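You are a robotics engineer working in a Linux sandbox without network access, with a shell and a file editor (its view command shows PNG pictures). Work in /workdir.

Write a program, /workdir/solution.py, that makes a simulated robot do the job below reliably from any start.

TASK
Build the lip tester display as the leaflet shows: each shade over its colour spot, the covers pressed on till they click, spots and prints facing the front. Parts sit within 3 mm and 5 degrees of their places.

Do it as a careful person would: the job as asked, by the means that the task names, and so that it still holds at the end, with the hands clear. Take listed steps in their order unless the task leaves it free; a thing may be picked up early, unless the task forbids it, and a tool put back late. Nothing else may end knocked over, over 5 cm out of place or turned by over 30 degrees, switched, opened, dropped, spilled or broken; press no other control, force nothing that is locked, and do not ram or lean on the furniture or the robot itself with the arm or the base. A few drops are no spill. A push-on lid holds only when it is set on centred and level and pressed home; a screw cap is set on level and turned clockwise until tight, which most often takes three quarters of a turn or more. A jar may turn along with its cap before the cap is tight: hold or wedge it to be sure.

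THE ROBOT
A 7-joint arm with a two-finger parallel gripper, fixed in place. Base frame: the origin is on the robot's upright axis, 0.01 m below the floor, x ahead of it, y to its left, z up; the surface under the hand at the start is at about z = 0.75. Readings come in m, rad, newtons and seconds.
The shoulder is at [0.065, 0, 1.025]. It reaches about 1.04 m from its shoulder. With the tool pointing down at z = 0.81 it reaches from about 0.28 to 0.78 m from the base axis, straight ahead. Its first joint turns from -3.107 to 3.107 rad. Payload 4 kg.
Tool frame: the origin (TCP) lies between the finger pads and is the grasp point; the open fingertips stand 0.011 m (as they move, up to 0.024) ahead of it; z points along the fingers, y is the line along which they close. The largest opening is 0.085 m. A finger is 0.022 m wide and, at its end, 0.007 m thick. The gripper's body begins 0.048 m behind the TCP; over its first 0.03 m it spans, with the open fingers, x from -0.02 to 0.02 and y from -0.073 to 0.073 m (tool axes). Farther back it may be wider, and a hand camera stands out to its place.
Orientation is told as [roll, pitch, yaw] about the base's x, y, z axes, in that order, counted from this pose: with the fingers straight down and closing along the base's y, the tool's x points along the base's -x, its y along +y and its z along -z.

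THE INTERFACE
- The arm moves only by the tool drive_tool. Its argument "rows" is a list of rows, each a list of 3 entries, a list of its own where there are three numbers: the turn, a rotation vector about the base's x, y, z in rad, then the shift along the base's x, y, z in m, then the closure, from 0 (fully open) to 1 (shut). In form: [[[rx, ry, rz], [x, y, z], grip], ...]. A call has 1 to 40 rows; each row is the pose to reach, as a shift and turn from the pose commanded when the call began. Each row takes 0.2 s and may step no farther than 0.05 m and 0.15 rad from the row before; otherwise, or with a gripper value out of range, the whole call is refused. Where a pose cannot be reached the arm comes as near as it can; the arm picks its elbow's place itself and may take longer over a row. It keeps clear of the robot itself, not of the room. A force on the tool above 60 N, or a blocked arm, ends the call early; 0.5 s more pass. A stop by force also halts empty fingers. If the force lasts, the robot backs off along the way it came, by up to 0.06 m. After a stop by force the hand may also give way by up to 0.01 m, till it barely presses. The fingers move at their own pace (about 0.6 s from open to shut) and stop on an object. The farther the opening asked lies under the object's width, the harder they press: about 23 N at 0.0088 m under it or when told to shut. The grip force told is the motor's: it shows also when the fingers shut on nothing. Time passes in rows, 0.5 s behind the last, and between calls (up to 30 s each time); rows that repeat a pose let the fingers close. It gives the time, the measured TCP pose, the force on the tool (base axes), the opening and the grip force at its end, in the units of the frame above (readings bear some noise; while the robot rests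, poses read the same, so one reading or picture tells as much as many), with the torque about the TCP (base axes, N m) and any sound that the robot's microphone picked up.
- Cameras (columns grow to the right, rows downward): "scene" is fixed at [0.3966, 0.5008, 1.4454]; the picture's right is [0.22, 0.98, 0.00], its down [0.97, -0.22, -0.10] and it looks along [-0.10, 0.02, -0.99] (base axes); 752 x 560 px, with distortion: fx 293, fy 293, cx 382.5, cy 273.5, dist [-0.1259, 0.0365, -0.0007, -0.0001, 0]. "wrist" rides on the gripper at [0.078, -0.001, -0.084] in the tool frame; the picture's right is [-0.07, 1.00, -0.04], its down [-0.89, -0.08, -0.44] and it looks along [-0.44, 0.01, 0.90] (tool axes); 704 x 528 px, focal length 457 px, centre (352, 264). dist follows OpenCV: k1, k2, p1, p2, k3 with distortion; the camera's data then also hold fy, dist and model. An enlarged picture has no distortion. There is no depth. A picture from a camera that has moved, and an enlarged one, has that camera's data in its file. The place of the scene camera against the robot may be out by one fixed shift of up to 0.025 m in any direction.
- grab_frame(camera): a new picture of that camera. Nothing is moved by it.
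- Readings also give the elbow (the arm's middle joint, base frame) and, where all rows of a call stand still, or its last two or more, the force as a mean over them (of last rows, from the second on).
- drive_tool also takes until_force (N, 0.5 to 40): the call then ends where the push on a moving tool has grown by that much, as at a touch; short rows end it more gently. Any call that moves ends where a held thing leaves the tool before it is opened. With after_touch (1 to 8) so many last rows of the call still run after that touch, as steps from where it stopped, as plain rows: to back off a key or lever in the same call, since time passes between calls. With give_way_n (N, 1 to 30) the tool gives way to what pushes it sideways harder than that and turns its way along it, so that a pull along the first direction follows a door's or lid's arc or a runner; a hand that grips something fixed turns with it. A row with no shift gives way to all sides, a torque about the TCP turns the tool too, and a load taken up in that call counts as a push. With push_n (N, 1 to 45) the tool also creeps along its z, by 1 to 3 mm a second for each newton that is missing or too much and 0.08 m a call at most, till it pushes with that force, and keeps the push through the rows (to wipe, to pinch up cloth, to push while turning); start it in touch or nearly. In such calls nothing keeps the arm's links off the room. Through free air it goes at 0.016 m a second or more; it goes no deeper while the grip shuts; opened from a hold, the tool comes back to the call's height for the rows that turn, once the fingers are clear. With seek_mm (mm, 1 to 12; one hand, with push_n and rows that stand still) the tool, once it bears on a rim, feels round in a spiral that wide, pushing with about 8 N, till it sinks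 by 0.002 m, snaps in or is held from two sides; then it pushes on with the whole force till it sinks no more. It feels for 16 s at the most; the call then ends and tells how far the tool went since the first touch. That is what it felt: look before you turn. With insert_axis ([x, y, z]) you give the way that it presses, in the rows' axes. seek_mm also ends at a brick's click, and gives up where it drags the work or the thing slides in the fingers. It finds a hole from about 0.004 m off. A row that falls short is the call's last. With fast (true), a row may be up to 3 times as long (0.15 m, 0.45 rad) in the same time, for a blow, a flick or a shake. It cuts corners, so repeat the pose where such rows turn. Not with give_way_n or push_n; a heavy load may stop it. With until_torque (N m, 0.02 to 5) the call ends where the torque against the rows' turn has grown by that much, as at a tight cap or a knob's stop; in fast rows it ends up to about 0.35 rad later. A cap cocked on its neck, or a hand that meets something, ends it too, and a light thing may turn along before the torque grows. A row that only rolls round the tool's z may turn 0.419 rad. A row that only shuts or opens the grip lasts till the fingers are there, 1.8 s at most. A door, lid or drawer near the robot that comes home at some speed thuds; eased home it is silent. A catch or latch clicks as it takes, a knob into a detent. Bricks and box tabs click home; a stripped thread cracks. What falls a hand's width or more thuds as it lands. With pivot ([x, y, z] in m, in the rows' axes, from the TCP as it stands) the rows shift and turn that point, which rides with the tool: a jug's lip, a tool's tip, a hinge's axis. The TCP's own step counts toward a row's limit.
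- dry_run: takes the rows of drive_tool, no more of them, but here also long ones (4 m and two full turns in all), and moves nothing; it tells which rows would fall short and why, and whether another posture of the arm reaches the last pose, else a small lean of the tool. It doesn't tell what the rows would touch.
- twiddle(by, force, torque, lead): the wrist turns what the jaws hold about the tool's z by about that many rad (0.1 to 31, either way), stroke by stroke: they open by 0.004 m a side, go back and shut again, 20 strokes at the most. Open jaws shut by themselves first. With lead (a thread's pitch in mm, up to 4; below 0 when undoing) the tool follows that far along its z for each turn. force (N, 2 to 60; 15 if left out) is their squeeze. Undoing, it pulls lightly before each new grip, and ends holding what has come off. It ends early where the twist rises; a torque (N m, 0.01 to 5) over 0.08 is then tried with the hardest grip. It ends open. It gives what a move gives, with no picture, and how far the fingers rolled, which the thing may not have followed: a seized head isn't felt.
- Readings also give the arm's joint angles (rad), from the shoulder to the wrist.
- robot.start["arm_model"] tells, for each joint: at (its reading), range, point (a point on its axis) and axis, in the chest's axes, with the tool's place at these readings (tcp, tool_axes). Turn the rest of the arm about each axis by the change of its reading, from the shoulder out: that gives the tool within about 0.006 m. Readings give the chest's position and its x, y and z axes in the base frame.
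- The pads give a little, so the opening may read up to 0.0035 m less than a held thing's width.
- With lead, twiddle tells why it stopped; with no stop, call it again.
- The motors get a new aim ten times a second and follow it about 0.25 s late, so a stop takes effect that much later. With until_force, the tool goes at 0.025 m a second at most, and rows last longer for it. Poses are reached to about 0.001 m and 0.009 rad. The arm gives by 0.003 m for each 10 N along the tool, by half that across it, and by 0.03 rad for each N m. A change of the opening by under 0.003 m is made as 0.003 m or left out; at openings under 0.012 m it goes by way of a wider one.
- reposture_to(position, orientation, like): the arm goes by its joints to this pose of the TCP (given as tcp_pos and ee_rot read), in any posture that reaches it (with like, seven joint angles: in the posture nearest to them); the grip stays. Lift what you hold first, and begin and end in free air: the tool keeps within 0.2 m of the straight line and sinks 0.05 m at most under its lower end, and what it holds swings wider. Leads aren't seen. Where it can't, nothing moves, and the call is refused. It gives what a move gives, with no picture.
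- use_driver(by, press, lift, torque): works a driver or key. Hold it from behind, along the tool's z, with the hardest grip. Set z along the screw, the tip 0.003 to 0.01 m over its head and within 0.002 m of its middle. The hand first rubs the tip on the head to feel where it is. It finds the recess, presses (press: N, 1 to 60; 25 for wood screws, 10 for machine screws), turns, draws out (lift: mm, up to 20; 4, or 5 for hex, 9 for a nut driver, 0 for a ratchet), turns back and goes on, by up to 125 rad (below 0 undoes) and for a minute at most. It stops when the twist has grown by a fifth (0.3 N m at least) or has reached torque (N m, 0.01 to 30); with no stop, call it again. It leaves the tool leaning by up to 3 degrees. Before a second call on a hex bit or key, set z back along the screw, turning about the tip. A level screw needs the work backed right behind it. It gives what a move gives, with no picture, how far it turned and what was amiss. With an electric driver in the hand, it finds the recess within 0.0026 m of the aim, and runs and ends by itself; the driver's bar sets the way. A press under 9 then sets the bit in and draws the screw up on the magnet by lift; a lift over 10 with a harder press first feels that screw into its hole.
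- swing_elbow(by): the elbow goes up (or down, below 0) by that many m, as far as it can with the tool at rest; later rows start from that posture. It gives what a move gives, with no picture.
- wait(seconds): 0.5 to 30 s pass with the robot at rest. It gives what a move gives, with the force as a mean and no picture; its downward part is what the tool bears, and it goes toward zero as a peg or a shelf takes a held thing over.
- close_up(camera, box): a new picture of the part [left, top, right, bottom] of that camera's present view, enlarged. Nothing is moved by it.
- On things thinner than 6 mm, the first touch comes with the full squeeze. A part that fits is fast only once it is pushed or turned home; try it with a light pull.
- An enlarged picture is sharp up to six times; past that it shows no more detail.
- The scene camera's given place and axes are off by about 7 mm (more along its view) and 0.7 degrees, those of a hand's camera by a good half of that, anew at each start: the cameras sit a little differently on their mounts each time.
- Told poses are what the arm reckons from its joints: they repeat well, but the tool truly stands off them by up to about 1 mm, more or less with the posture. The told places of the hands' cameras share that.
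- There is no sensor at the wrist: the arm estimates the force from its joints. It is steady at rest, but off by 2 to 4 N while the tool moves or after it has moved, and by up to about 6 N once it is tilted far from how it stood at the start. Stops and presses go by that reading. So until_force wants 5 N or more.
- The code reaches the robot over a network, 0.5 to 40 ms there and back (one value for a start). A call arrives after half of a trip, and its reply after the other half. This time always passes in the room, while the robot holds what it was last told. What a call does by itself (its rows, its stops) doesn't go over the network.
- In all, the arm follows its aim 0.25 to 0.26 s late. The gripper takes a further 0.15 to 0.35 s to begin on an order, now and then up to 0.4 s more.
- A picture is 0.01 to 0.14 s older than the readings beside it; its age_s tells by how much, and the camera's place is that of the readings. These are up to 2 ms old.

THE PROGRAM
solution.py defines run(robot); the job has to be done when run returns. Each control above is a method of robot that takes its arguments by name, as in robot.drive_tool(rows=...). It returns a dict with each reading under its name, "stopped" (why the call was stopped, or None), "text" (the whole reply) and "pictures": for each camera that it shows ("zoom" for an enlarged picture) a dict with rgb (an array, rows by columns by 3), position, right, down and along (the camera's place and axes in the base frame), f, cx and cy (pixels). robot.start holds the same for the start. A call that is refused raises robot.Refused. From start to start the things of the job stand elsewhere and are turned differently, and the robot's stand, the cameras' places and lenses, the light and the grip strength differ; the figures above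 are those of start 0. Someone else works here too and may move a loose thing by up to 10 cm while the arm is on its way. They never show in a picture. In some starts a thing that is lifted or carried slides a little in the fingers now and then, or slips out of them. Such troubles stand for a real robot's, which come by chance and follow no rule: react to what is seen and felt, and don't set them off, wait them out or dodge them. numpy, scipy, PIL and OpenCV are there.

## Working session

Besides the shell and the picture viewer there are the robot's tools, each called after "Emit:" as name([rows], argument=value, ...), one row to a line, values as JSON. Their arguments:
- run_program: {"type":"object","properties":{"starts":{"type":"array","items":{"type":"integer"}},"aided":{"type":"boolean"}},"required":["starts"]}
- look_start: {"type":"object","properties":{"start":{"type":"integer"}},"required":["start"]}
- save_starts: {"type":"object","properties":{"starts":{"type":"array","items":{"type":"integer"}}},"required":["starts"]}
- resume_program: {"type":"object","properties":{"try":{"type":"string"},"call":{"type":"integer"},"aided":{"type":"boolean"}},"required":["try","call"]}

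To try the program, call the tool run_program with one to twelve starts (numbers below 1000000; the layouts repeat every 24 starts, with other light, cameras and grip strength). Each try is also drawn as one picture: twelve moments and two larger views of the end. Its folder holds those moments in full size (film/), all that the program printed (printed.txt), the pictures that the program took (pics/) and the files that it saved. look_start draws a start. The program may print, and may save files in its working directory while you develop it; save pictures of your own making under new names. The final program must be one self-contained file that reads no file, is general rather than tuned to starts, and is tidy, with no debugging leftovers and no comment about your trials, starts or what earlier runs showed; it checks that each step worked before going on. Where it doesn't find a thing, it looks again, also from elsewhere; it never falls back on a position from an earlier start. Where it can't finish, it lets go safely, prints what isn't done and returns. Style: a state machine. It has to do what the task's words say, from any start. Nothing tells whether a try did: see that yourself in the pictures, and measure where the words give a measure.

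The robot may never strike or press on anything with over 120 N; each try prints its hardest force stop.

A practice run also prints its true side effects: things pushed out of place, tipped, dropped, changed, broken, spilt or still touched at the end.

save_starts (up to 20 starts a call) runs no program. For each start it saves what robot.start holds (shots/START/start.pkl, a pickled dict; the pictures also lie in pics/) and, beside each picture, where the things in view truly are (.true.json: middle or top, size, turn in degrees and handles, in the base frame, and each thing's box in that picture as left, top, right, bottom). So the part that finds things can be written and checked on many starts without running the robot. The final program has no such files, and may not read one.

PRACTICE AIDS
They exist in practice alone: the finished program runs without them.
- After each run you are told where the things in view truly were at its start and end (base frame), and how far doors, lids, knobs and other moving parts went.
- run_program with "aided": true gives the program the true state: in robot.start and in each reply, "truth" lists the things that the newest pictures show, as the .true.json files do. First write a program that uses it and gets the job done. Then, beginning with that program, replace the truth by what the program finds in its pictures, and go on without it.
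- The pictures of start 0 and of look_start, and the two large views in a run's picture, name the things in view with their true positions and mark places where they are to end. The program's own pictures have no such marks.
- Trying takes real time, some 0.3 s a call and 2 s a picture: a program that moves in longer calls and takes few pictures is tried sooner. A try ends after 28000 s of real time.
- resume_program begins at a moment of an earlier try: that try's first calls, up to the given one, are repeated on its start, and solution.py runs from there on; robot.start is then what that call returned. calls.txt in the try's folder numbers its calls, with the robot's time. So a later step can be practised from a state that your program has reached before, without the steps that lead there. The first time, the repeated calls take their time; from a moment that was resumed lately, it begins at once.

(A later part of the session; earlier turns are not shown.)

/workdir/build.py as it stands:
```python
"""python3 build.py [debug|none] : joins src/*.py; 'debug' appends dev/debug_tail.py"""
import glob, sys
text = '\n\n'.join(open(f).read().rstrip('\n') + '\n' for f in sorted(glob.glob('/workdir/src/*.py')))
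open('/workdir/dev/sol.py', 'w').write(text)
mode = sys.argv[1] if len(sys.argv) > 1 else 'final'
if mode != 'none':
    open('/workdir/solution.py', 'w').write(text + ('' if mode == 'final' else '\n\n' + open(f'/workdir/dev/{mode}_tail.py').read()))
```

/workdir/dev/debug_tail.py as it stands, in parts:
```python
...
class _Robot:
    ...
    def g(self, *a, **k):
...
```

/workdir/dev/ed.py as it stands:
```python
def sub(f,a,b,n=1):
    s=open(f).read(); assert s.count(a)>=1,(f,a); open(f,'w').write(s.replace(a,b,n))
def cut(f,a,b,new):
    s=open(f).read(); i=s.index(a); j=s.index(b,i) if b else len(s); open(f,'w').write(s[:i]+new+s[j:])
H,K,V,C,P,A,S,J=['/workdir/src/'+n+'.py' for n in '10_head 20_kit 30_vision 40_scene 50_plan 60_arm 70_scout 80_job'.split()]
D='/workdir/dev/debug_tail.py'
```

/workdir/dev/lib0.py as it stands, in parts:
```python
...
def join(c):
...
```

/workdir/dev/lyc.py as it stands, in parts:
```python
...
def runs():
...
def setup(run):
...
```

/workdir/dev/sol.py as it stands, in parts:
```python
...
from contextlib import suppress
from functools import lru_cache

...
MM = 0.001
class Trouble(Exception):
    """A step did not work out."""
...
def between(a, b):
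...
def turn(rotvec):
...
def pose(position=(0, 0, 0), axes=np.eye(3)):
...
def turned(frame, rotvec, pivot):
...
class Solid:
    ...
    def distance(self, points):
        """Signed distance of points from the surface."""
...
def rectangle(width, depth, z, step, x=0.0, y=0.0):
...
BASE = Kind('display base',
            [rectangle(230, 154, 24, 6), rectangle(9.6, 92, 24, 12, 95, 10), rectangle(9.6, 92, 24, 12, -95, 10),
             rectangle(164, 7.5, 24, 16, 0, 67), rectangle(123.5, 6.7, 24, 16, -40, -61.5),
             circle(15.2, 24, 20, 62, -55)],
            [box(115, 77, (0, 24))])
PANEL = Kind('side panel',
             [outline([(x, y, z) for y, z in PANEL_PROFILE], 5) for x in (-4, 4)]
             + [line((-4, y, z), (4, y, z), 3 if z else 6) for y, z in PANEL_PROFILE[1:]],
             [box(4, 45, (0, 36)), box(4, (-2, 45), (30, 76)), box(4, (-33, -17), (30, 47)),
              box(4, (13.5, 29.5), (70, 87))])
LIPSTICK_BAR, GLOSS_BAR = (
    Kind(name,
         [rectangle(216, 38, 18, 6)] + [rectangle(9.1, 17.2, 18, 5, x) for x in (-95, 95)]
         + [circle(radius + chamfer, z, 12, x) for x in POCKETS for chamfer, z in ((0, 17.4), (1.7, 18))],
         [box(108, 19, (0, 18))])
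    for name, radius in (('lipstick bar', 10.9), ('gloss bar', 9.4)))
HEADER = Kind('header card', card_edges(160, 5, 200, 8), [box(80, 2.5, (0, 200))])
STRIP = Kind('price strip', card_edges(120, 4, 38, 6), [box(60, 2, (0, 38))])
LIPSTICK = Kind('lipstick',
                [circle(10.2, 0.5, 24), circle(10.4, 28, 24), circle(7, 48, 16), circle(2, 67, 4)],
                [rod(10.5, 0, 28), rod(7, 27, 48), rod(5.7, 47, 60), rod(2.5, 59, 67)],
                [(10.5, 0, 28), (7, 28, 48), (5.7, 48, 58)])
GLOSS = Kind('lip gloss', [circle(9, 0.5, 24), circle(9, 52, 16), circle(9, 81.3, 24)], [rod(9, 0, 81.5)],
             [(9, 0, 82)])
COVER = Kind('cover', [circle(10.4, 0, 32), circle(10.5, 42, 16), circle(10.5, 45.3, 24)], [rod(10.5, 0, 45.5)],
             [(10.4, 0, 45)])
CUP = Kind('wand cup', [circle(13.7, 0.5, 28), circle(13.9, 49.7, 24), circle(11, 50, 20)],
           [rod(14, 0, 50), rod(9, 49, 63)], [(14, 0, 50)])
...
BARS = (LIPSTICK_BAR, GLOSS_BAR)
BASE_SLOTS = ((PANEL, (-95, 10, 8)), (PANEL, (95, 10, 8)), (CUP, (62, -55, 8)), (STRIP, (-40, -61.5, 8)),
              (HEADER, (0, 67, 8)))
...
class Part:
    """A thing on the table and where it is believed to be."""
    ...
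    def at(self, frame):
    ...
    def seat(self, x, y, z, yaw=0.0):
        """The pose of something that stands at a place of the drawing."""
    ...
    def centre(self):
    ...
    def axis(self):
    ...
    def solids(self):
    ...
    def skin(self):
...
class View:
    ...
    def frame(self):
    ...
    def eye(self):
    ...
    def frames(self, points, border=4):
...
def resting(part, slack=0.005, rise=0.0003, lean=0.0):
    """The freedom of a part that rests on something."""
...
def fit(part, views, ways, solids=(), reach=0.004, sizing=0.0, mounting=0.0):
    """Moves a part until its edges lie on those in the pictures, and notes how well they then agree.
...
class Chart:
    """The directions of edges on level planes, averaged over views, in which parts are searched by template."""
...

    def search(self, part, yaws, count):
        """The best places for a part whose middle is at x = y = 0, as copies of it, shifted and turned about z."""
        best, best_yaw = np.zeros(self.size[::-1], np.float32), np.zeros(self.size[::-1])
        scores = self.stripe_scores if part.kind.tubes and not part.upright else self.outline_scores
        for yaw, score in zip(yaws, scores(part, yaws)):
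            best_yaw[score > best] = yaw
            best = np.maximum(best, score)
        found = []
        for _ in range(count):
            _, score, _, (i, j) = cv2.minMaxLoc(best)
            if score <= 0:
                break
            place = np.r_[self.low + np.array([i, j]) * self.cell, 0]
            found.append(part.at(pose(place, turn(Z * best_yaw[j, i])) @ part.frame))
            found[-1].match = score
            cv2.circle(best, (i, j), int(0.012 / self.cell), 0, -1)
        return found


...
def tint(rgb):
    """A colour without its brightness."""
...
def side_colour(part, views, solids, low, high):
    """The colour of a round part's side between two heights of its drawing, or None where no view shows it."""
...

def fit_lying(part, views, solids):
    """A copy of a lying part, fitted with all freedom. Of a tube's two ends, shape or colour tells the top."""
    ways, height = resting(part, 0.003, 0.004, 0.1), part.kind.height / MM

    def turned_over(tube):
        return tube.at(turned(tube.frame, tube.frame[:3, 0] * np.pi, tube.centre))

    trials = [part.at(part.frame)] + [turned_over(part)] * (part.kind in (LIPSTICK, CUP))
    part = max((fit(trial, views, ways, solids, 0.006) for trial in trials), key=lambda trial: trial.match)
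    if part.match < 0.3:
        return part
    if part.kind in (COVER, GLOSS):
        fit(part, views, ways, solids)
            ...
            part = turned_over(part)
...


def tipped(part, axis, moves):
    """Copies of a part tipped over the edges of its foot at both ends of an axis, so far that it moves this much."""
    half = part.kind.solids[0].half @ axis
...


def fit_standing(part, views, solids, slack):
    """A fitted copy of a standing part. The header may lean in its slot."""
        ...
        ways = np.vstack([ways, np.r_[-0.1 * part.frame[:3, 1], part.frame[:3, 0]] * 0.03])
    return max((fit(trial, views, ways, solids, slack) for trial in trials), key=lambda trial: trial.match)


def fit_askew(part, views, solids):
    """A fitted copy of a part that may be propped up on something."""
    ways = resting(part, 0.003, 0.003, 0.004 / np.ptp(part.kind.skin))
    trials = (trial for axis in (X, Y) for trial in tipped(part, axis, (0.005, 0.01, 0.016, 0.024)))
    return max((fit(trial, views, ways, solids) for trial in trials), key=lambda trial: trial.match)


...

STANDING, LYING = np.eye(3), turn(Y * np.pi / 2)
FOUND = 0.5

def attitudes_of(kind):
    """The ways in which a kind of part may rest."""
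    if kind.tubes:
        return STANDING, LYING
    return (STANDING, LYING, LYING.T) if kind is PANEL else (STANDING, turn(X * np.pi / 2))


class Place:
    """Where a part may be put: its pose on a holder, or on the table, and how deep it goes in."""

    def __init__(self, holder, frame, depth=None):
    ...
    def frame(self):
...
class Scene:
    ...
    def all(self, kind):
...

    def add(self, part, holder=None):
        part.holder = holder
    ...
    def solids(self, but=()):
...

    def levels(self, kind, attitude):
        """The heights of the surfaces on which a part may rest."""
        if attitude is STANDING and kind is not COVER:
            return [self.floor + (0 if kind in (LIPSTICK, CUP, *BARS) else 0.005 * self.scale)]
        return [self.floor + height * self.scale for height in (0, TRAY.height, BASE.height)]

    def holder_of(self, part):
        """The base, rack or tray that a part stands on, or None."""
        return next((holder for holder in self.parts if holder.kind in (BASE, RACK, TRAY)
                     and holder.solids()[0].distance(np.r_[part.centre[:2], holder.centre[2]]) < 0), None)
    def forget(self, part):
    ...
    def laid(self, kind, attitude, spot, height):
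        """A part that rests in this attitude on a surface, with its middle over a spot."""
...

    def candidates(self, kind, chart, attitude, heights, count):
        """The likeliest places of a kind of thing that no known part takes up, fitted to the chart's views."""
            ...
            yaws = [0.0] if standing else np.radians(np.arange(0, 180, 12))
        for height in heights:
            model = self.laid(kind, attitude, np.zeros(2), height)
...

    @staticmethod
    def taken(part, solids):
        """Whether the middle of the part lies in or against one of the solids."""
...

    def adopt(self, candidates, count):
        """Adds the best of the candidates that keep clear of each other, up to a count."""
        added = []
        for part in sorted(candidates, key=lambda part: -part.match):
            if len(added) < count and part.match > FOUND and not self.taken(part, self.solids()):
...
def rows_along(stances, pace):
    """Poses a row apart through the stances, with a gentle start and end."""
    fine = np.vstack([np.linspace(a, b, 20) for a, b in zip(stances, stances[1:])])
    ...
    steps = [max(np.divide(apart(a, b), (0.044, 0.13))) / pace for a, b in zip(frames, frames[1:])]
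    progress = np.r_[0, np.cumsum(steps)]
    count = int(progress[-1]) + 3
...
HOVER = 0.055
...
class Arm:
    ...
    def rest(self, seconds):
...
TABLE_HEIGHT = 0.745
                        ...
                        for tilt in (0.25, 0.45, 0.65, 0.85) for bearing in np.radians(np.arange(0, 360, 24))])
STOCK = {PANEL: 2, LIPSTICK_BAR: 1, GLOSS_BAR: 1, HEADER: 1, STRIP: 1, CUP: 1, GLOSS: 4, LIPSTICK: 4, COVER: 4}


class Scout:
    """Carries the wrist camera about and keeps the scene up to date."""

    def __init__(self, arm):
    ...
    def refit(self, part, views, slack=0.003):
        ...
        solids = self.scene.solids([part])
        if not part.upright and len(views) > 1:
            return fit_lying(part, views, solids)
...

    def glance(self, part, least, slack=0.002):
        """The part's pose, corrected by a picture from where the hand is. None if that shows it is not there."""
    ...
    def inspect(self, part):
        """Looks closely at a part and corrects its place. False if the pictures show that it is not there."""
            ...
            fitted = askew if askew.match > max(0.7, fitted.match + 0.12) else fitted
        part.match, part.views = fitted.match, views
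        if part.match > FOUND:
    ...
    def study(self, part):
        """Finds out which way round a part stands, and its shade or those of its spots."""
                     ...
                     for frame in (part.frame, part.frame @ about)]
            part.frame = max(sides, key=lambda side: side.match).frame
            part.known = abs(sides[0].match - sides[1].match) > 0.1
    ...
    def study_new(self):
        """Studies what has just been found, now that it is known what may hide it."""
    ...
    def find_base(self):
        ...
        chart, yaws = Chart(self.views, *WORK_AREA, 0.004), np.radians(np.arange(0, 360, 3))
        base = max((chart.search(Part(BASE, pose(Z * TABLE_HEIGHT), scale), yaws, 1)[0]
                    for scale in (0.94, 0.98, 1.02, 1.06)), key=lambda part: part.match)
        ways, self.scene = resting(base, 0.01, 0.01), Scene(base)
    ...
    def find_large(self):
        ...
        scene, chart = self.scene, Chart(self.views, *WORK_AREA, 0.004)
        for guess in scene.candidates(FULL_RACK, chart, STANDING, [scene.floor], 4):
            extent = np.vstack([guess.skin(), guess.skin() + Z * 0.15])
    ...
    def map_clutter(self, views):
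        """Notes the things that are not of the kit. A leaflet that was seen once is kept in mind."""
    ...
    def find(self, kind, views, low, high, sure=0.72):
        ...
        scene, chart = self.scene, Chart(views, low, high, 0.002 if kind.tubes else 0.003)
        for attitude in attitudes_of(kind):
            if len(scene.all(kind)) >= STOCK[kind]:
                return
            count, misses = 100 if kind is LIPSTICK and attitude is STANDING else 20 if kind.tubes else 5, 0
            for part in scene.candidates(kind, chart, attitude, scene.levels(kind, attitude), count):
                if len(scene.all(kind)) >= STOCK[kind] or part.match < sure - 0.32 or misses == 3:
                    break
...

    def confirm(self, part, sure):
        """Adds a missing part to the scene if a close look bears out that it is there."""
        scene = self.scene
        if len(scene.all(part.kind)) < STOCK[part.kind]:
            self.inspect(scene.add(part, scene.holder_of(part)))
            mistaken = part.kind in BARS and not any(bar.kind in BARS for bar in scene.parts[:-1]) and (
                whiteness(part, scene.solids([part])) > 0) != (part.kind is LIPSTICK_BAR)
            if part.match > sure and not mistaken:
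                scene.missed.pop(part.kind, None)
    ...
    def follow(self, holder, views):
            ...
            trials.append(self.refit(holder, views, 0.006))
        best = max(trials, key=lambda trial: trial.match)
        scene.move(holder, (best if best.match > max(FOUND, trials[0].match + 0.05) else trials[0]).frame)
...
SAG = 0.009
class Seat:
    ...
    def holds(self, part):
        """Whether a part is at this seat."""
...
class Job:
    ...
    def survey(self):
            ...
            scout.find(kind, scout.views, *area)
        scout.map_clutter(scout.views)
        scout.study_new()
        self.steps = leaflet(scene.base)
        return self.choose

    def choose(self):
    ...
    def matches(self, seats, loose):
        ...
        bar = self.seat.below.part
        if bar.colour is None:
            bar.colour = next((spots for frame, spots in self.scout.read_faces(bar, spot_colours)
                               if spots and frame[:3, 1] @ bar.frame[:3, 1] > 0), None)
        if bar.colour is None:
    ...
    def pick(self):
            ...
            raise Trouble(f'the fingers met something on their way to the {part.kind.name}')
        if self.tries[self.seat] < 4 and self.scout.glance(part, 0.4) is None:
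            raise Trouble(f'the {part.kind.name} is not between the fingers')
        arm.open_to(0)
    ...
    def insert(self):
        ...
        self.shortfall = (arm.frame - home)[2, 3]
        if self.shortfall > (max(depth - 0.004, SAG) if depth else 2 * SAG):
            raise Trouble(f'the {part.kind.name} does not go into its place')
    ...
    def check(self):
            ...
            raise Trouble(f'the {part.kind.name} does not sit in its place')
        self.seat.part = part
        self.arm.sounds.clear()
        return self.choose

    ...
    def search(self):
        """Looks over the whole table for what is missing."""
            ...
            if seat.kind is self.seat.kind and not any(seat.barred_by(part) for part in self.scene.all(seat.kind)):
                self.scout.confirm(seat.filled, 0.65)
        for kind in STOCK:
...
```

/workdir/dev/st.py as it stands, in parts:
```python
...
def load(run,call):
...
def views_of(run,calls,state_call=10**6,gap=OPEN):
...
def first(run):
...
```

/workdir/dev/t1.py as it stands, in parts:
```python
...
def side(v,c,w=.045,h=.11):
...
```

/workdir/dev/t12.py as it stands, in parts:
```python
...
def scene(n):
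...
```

```bash
cd /workdir/dev && export OMP_NUM_THREADS=1 && python3 - <<'E'
from ed import *
sub(K,"""         [rectangle(216, 38, 18, 6)] + [rectangle(9.1""","""         [rectangle(216, 38, 18, 6), rectangle(216, 38, 0, 12)] + [rectangle(9.1""")
cut(V,"    def search(self","        for yaw, score in zip(yaws, scores",'''    def search(self, part, yaws, count, by_colour=False):
        """The best places for a part whose middle is at x = y = 0, as copies of it, shifted and turned about z."""
        best, best_yaw = np.zeros(self.size[::-1], np.float32), np.zeros(self.size[::-1])
        scores = self.stripe_scores if by_colour else self.outline_scores
''')
cut(C,"def fit_lying(","def tipped",'''# ---------------------------------------------------------------- fitting parts as they rest

def best_of(trials):
    return max(trials, key=lambda trial: trial.match)


def fit_propped(part, views, solids):
    """A fitted copy of a part that lies, maybe with one end up on something."""
    views = [view for view in views if view.frames(part.centre)]
    sizes = np.ptp(part.kind.skin, axis=0)
    if part.kind.tubes:
        tilts = [np.cross(Z, part.axis) * rise + Z * yaw for rise in (0, -0.33, 0.33) for yaw in (0, -0.25, 0.25)]
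    else:
        tilts = [0 * Z] + [np.cross(Z, axis) * rise / size for axis, size in zip(part.frame[:3, :3].T, sizes)
                           for rise in (-0.048, -0.032, -0.016, 0.016, 0.032, 0.048)
                           if abs(axis[2]) < 0.7 and abs(rise) < 0.6 * size]
    ways, reach = resting(part, 0.004, 0.005, 0.2), 0.006 if part.kind.tubes else 0.012
    return best_of(fit(part.at(turned(part.frame, tilt, part.centre)), views, ways, solids, reach) for tilt in tilts)


def fit_lying(part, views, solids):
    """A fitted copy of a lying part. Of a tube's two ends, shape or colour tells the top."""
    ways, height = resting(part, 0.003, 0.004, 0.1), part.kind.height / MM

    def turned_over(tube):
        return tube.at(turned(tube.frame, tube.frame[:3, 0] * np.pi, tube.centre))

    trials = [part] + [turned_over(part)] * (part.kind in (LIPSTICK, CUP))
    part = best_of(fit_propped(trial, views, solids) for trial in trials)
    if part.match < 0.3:
        return part
    if part.kind in (COVER, GLOSS):
        fit(part, views, ways, solids)
        foot, top = (side_colour(part, views, solids, z, z + 2) for z in (1, height - 3))
        if foot is not None and top is not None and (tint(top).min() < tint(foot).min()) != (part.kind is COVER):
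            part = turned_over(part)
    return fit(part, views, ways, solids, 0.003)


''')
sub(C,"return max((fit(trial, views, ways, solids, slack) for trial in trials), key=lambda trial: trial.match)","return best_of(fit(trial, views, ways, solids, slack) for trial in trials)")
sub(C,"return max((fit(trial, views, ways, solids) for trial in trials), key=lambda trial: trial.match)","return best_of(fit(trial, views, ways, solids) for trial in trials)")
sub(C,'"""A fitted copy of a part that may be propped up on something."""','"""A fitted copy of a standing part whose foot may have caught on a rim."""')
cut(C,"    def levels(","    def holder_of",'''    def levels(self, kind, attitude):
        """The heights at which a part may rest."""
        if attitude is STANDING:
            heights = {COVER: (14, 0, 24), GLOSS: (5,), PANEL: (5,), HEADER: (5,), STRIP: (5,)}.get(kind, (0,))
        else:
            heights = (3, 12, 24) if kind.tubes else (0, 12, 24, 36, 48)
        return self.floor + np.array(heights) * MM * self.scale

''')
cut(C,"def attitudes_of(","class Place",'''def attitudes_of(kind):
    """The ways in which a kind of part may rest."""
    if kind.tubes:
        return STANDING, LYING
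    if kind in BARS:
        return STANDING, PROPPED, FLAT
    return (STANDING, LYING, LYING.T) if kind is PANEL else (STANDING, FLAT)


''')
sub(C,"STANDING, LYING = np.eye(3), turn(Y * np.pi / 2)","STANDING, PROPPED, LYING, FLAT = np.eye(3), np.eye(3), turn(Y * np.pi / 2), turn(X * np.pi / 2)")
cut(C,"        for height in heights:","    @staticmethod",'''        for height, by_colour in itertools.product(self.levels(kind, attitude), {False, bool(kind.tubes) and not standing}):
            places = chart.search(self.laid(kind, attitude, np.zeros(2), height), yaws, 2 * count + 100, by_colour)
            for part in itertools.islice((place for place in places if not self.taken(place, solids)), count):
                found.append(fit(part, chart.views, resting(part, 0.003), solids) if standing
                             else fit_lying(part, chart.views, solids))
        return sorted(found, key=lambda part: -part.match)

''')
sub(C,"def candidates(self, kind, chart, attitude, heights, count):","def candidates(self, kind, chart, count, attitude=STANDING):")
cut(C,"    @staticmethod","    def adopt",'''    def taken(self, part, solids):
        """Whether the part would be sunk into the table, or its middle in or against one of the solids."""
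        room = 0.6 * part.kind.solids[0].half.min()
        return part.skin()[:, 2].min() < self.floor - 0.005 or any(
            np.linalg.norm(s.centre - part.centre) < s.radius + room and s.distance(part.centre) < room for s in solids)

''')
s=open(S).read().replace("STANDING, [scene.floor], ","");open(S,'w').write(s)
cut(S,"            count, misses = 100","                if len(scene.all(kind)) >= STOCK[kind] or",'''            count, misses = 4 if attitude is not STANDING or not kind.tubes else 100 if kind is LIPSTICK else 20, 0
            for part in scene.candidates(kind, chart, count, attitude):
''')
cut(S,"        if not part.upright and len(views) > 1:","    def glance",'''        if between(part.axis, Z) > 0.08 and len(views) > 1:
            return fit_lying(part, views, solids)
        return fit_standing(part, views, solids, slack)

''')
sub(S,"part.match, part.views = fitted.match, views","part.match, part.views = fitted.match, [] if part.known else views")
sub(S,"            if part.match > sure and not mistaken:","            if part.match > sure and not mistaken and not scene.taken(part, scene.solids([part, part.holder])):")
sub(S,"self.inspect(scene.add(part, scene.holder_of(part)))","self.inspect(scene.add(part, part.holder or scene.holder_of(part)))")
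sub(S,"max(sides, key=lambda side: side.match).frame","best_of(sides).frame")
sub(S,"best = max(trials, key=lambda trial: trial.match)","best = best_of(trials)")
sub(S,'''        base = max((chart.search(Part(BASE, pose(Z * TABLE_HEIGHT), scale), yaws, 1)[0]
                    for scale in (0.94, 0.98, 1.02, 1.06)), key=lambda part: part.match)''','''        base = best_of(chart.search(Part(BASE, pose(Z * TABLE_HEIGHT), scale), yaws, 1)[0]
                       for scale in (0.94, 0.98, 1.02, 1.06))''')
sub(J,'''                self.scout.confirm(seat.filled, 0.65)''','''                part = seat.filled
                part.holder = seat.below.part
                self.scout.confirm(part, 0.65)''')
sub(J,"self.scout.glance(part, 0.4) is None:\n            raise Trouble(f'the {part.kind.name} is not between","self.scout.glance(part, 0.45 if part.kind in (STRIP, HEADER) else 0.65) is None:\n            raise Trouble(f'the {part.kind.name} is not between")
sub(J,"        if self.shortfall > (max(depth - 0.004, SAG) if depth else 2 * SAG):","        if self.shortfall > (HOVER if self.parking and self.misses else max(depth - 0.004, SAG)):")
cut(J,"        if bar.colour is None:\n            bar.colour = next","        if bar.colour is None:\n            raise",'''        if bar.colour is None:
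            self.scout.study(bar)
''')
sub(J,'''        self.seat.part = part
        self.arm.sounds.clear()
''','''        if part.kind in BARS and part.colour is None:
            scout.study(part)
        self.seat.part = part if self.seat.holds(part) else None
        self.arm.sounds.clear()
''')
sub(J,"""        scout.map_clutter(scout.views)
        scout.study_new()
""","""        scout.study_new()
        scout.map_clutter(scout.views)
        scout.views = []
""")
E
cd .. && python3 build.py debug && cd dev && cat > t32.py <<'E'
from st import *
j=load('029_start60',205); sc=j.scene; sc.forget(sc.all(LIPSTICK_BAR)[0])
for calls in (range(188,194),range(206,228)):
  V=views_of('029_start60',calls); ch=Chart(V,sc.base.centre-.3,sc.base.centre+.3,.003)
  for a in attitudes_of(LIPSTICK_BAR):
    t0=time.time(); print([(p.centre.round(3).tolist(),round(np.degrees(between(p.axis,Z))),round(float(p.match),2)) for p in sc.candidates(LIPSTICK_BAR,ch,4,a)[:4]],int(time.time()-t0))
for run in ('029_start60','029_start61','027_start8','029_start65'):
  j=first(run); sc=j.scene; V=views_of(run,range(54,72))
  print([round(float(fit_standing(b,V,sc.solids([b]),.003).match),2) for k in BARS for b in sc.all(k)])
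E
python3 t32.py; grep -h blocked ../runs/029*/log.txt | cut -c130-
```

```text
[([0.286, 0.495, 0.739], 0, 0.39), ([0.276, 0.487, 0.739], 0, 0.21), ([0.137, 0.683, 0.739], 0, 0.17), ([0.238, 0.615, 0.739], 0, 0.14)] 1
[([0.409, 0.452, 0.788], 13, 0.82), ([0.409, 0.452, 0.788], 13, 0.82), ([0.409, 0.452, 0.788], 12, 0.81), ([0.21, 0.59, 0.741], 1, 0.59)] 14
[([0.525, 0.2, 0.764], 95, 0.61), ([0.216, 0.561, 0.796], 93, 0.55), ([0.212, 0.567, 0.784], 93, 0.51), ([0.263, 0.634, 0.746], 71, 0.51)] 34
[([0.286, 0.494, 0.739], 0, 0.35), ([0.275, 0.487, 0.739], 0, 0.23), ([0.135, 0.685, 0.739], 0, 0.21), ([0.245, 0.615, 0.739], 0, 0.15)] 1
[([0.409, 0.452, 0.789], 13, 0.74), ([0.409, 0.452, 0.789], 13, 0.74), ([0.21, 0.59, 0.74], 1, 0.66), ([0.21, 0.59, 0.74], 1, 0.65)] 17
[([0.614, 0.569, 0.801], 77, 0.87), ([0.612, 0.581, 0.775], 77, 0.86), ([0.629, 0.594, 0.765], 103, 0.86), ([0.602, 0.583, 0.801], 77, 0.85)] 36
[0.98, 0.96]
[0.95, 0.97]
[0.97, 0.95]
[0.98, 0.96]
red one None  [1.724, 0.241, 0.365, 1.817, 0.031, 0.702, -0.546]
red one None  [1.648, 0.408, 0.024, 1.672, 0.421, 0.552, -0.429]
```

```bash
cd /workdir/dev && export OMP_NUM_THREADS=1 && python3 - <<'E'
from ed import *
cut(C,"STANDING, PROPPED, LYING, FLAT =","class Place",'''STANDING, LYING = np.eye(3), turn(Y * np.pi / 2)
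FOUND = 0.5


def tumbles(kind):
    """The attitudes in which a kind of part is looked for when it does not stand as it should."""
    if kind.tubes:
        return [LYING]
    return [LYING, LYING.T, STANDING] if kind is PANEL else [STANDING]


''')
cut(C,"    def levels(","    def holder_of",'')
cut(C,"    def candidates(","    def taken",'''    def places(self, kind, chart, count, attitude, height, by_colour=False):
        """The likeliest places of a kind of thing at a height (mm) over the table that no known part takes up."""
        yaws, solids = np.arange(0, 2 * np.pi, 2.5 * chart.cell / np.ptp(kind.skin, axis=0).max()), self.solids()
        if kind.tubes:
            yaws = [0.0] if attitude is STANDING else np.radians(np.arange(0, 180, 12))
        model = self.laid(kind, attitude, np.zeros(2), self.floor + height * MM * self.scale)
        places = chart.search(model, yaws, 2 * count + 100, by_colour)
        return itertools.islice((place for place in places if not self.taken(place, solids)), count)

    def standing(self, kind, chart, count):
        """Candidates for a thing that stands, fitted to the chart's views, the best first."""
        heights = {COVER: (14, 0, 24), GLOSS: (5,), PANEL: (5,), HEADER: (5,), STRIP: (5,)}.get(kind, (0,))
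        solids = self.solids()
        return ranked(fit(part, chart.views, resting(part, 0.003), solids)
                      for height in heights for part in self.places(kind, chart, count, STANDING, height))

    def tumbled(self, kind, chart):
        """Candidates for a part that lies or leans, fitted to the chart's views, the best first."""
        heights, by_colour = ((3, 12, 24), (False, True)) if kind.tubes else ((0, 12, 24, 36, 48), (False,))
        solids = self.solids()
        return ranked(fit_lying(part, chart.views, solids)
                      for options in itertools.product(tumbles(kind), heights, by_colour)
                      for part in self.places(kind, chart, 4, *options))

''')
sub(C,'''def best_of(trials):
    return max(trials, key=lambda trial: trial.match)
''','''def ranked(parts):
    return sorted(parts, key=lambda part: -part.match)


def best_of(parts):
    return ranked(parts)[0]
''')
sub(C,"sorted(candidates, key=lambda part: -part.match)","ranked(candidates)")
s=open(S).read().replace("scene.candidates(","scene.standing(");open(S,'w').write(s)
cut(S,"        for attitude in attitudes_of(kind):","    def confirm",'''        count = 100 if kind is LIPSTICK else 20 if kind.tubes else 5
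        for search in (partial(scene.standing, count=count), scene.tumbled):
            refuted = []
            for part in search(kind, chart) if scene.lacks(kind) else ():
                if not scene.lacks(kind) or part.match < sure - 0.32 or len(refuted) == 3:
                    break
                fresh = all(np.linalg.norm(part.centre - place) > 0.008 for place in refuted)
                if fresh and not scene.taken(part, scene.solids()) and not self.confirm(part, sure):
                    refuted.append(part.centre)

''')
sub(S,"        if len(scene.all(part.kind)) < STOCK[part.kind]:","        if scene.lacks(part.kind):")
cut(S,"STOCK = {","\n\nclass Scout","")
sub(K,"BASE_SLOTS = (","STOCK = {PANEL: 2, LIPSTICK_BAR: 1, GLOSS_BAR: 1, HEADER: 1, STRIP: 1, CUP: 1, GLOSS: 4, LIPSTICK: 4, COVER: 4}\nBASE_SLOTS = (")
sub(C,"    def add(self, part",'''    def lacks(self, kind):
        return len(self.all(kind)) < STOCK[kind]

    def add(self, part''')
sub(H,"import lru_cache","import lru_cache, partial")
sub(P,"    progress = np.r_[0, np.cumsum(steps)]","    progress = np.r_[0, np.cumsum(steps * np.interp(fine[1:, 0], (1.35, 1.6), (1, 2)))]")
sub(P,'"""Poses a row apart through the stances, with a gentle start and end."""','"""Poses a row apart through the stances: gently at the start, at the end and near the robot\'s own pole."""')
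E
cd .. && python3 build.py debug && cd dev && cat > t31.py <<'E'
from lyc import *
for run in runs()[int(sys.argv[1])::2]:
    if run[:3]<(sys.argv[2:] or ['0'])[0]: continue
    sc,V,tray,known=setup(run); need=4-len(sc.all(COVER))
    if not need: continue
    t0=time.time(); G=[]
    for p in sc.tumbled(COVER,Chart(V,tray.centre-.25,tray.centre+.25,.002)):
        if not sc.taken(p,sc.solids()+[s for g in G for s in g.solids()]): G.append(p)
    print(run,need,' '.join('%.2f'%g.match for g in G[:need+2]),'t%d'%(time.time()-t0),end='; ',flush=True)
E
(timeout 560 python3 t31.py 0 021 >/tmp/a.txt 2>&1 & timeout 560 python3 t31.py 1 021 >/tmp/b.txt 2>&1; wait; cat /tmp/a.txt /tmp/b.txt); cd ..; cat > dev/e9.py <<'E'
def experiment(j):
    j.scene.forget(j.scene.all(LIPSTICK_BAR)[0])
    def survey(): return j.choose
    j.steps = j.steps[:3]
    j.survey = survey; j.run()
E
python3 resume.py 029_start60 205 dev/e9.py
```

```text
021_start4 2 0.72 0.58 0.35 0.34 t12; 021_start7 2 0.72 0.64 0.44 0.38 t11; 027_start19 1 0.56 0.43 0.29 t13; 027_start7 2 0.72 0.61 0.41 0.40 t11; 027_start9 1 0.51 0.28 0.28 t12; 029_start60 1 0.60 0.41 0.36 t12; 029_start64 3 0.62 0.62 0.56 0.33 0.27 t14; 021_start1 1 0.55 0.34 0.32 t15; 021_start3 3 0.62 0.61 0.57 0.25 0.22 t16; 021_start6 1 0.56 0.38 0.34 t11; 027_start15 2 0.77 0.57 0.40 0.36 t15; 027_start8 3 0.68 0.67 0.65 0.43 0.39 t13; 029_start59 1 0.67 0.36 0.25 t18; 029_start61 1 0.55 0.34 0.27 t13; 029_start63 2 0.66 0.51 0.35 0.30 t15; 029_start65 1 0.62 0.37 0.34 t12; resume 029_start60 205
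```

Emit:
resume_program(try="029_start60", call=205, aided=true)

```text
start 60: the program ran to its end; ended at 488 s after 73 calls; force stops 0; side effects: none; picture: runs/030_start60/film.png
truly, at the start (base frame, m): display base middle [0.377, 0.404, 0.742], turned 73.0 degrees; stepped side panel middle [0.31, 0.725, 0.781], turned -124.0 degrees; stepped side panel middle [0.288, 0.691, 0.781], turned 56.0 degrees; lipstick bar middle [0.148, 0.547, 0.739], turned -43.0 degrees; gloss bar middle [0.21, 0.589, 0.739], turned -52.0 degrees; header card middle [0.331, 0.757, 0.839], turned 146.0 degrees; price strip middle [0.266, 0.659, 0.755], turned -34.0 degrees; matt lipstick middle [0.465, 0.142, 0.765], turned 93.0 degrees; matt lipstick middle [0.518, 0.604, 0.765], turned 92.0 degrees; matt lipstick middle [0.419, 0.188, 0.765], turned -101.0 degrees; matt lipstick middle [0.596, 0.125, 0.765], turned -19.0 degrees; sealed lip gloss middle [0.67, 0.271, 0.778], turned 70.0 degrees; sealed lip gloss middle [0.624, 0.345, 0.778], turned 84.0 degrees; sealed lip gloss middle [0.694, 0.235, 0.778], turned -167.0 degrees; sealed lip gloss middle [0.647, 0.308, 0.778], turned 162.0 degrees; wand cup middle [0.533, 0.107, 0.763], turned 159.0 degrees
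truly, at the end (base frame, m): display base middle [0.377, 0.404, 0.742], turned 73.0 degrees; stepped side panel middle [0.338, 0.313, 0.784], turned 73.0 degrees; stepped side panel middle [0.396, 0.502, 0.784], turned 73.0 degrees; lipstick bar middle [0.391, 0.4, 0.785], turned 73.0 degrees; gloss bar middle [0.346, 0.414, 0.827], turned 73.0 degrees; header card middle [0.331, 0.757, 0.839], turned 146.0 degrees; price strip middle [0.266, 0.659, 0.755], turned -34.0 degrees; matt lipstick middle [0.465, 0.142, 0.765], turned 93.0 degrees; matt lipstick middle [0.518, 0.604, 0.765], turned 92.0 degrees; matt lipstick middle [0.419, 0.188, 0.765], turned -101.0 degrees; matt lipstick middle [0.596, 0.125, 0.765], turned -19.0 degrees; sealed lip gloss middle [0.67, 0.271, 0.778], turned 70.0 degrees; sealed lip gloss middle [0.624, 0.345, 0.778], turned 84.0 degrees; sealed lip gloss middle [0.694, 0.235, 0.778], turned -167.0 degrees; sealed lip gloss middle [0.647, 0.308, 0.778], turned 162.0 degrees; wand cup middle [0.533, 0.107, 0.763], turned 159.0 degrees
The display is built.
```

```bash
cd /workdir && python3 dev/sum.py runs/030*; python3 build.py debug
```

```text
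030_start60 {@207 forget lipstick bar [235.6 610.2 731.3] 0.00} |W |B {@277 VERDICT ['lipstick[-131.9 -87.7 -50.3] y0 t0', 'lipstick[-173.5 -87.7 -50.3] y0 t0', 'lipstick[211.7 -60.8 -50}
```

```bash
cd /workdir && ls && wc -l src/* && ls runs | tail -5 && cat build.py
```

```text
build.py
dev
pics
resume.py
runs
shots
solution.py
src
start0
   141 src/10_head.py
   172 src/20_kit.py
   259 src/30_vision.py
   336 src/40_scene.py
   361 src/50_plan.py
    64 src/60_arm.py
   329 src/70_scout.py
   499 src/80_job.py
  2161 total
029_start62
029_start63
029_start64
029_start65
030_start60
"""python3 build.py [debug|none] : joins src/*.py; 'debug' appends dev/debug_tail.py"""
import glob, sys
text = '\n\n'.join(open(f).read().rstrip('\n') + '\n' for f in sorted(glob.glob('/workdir/src/*.py')))
open('/workdir/dev/sol.py', 'w').write(text)
mode = sys.argv[1] if len(sys.argv) > 1 else 'final'
if mode != 'none':
    open('/workdir/solution.py', 'w').write(text + ('' if mode == 'final' else '\n\n' + open(f'/workdir/dev/{mode}_tail.py').read()))
```

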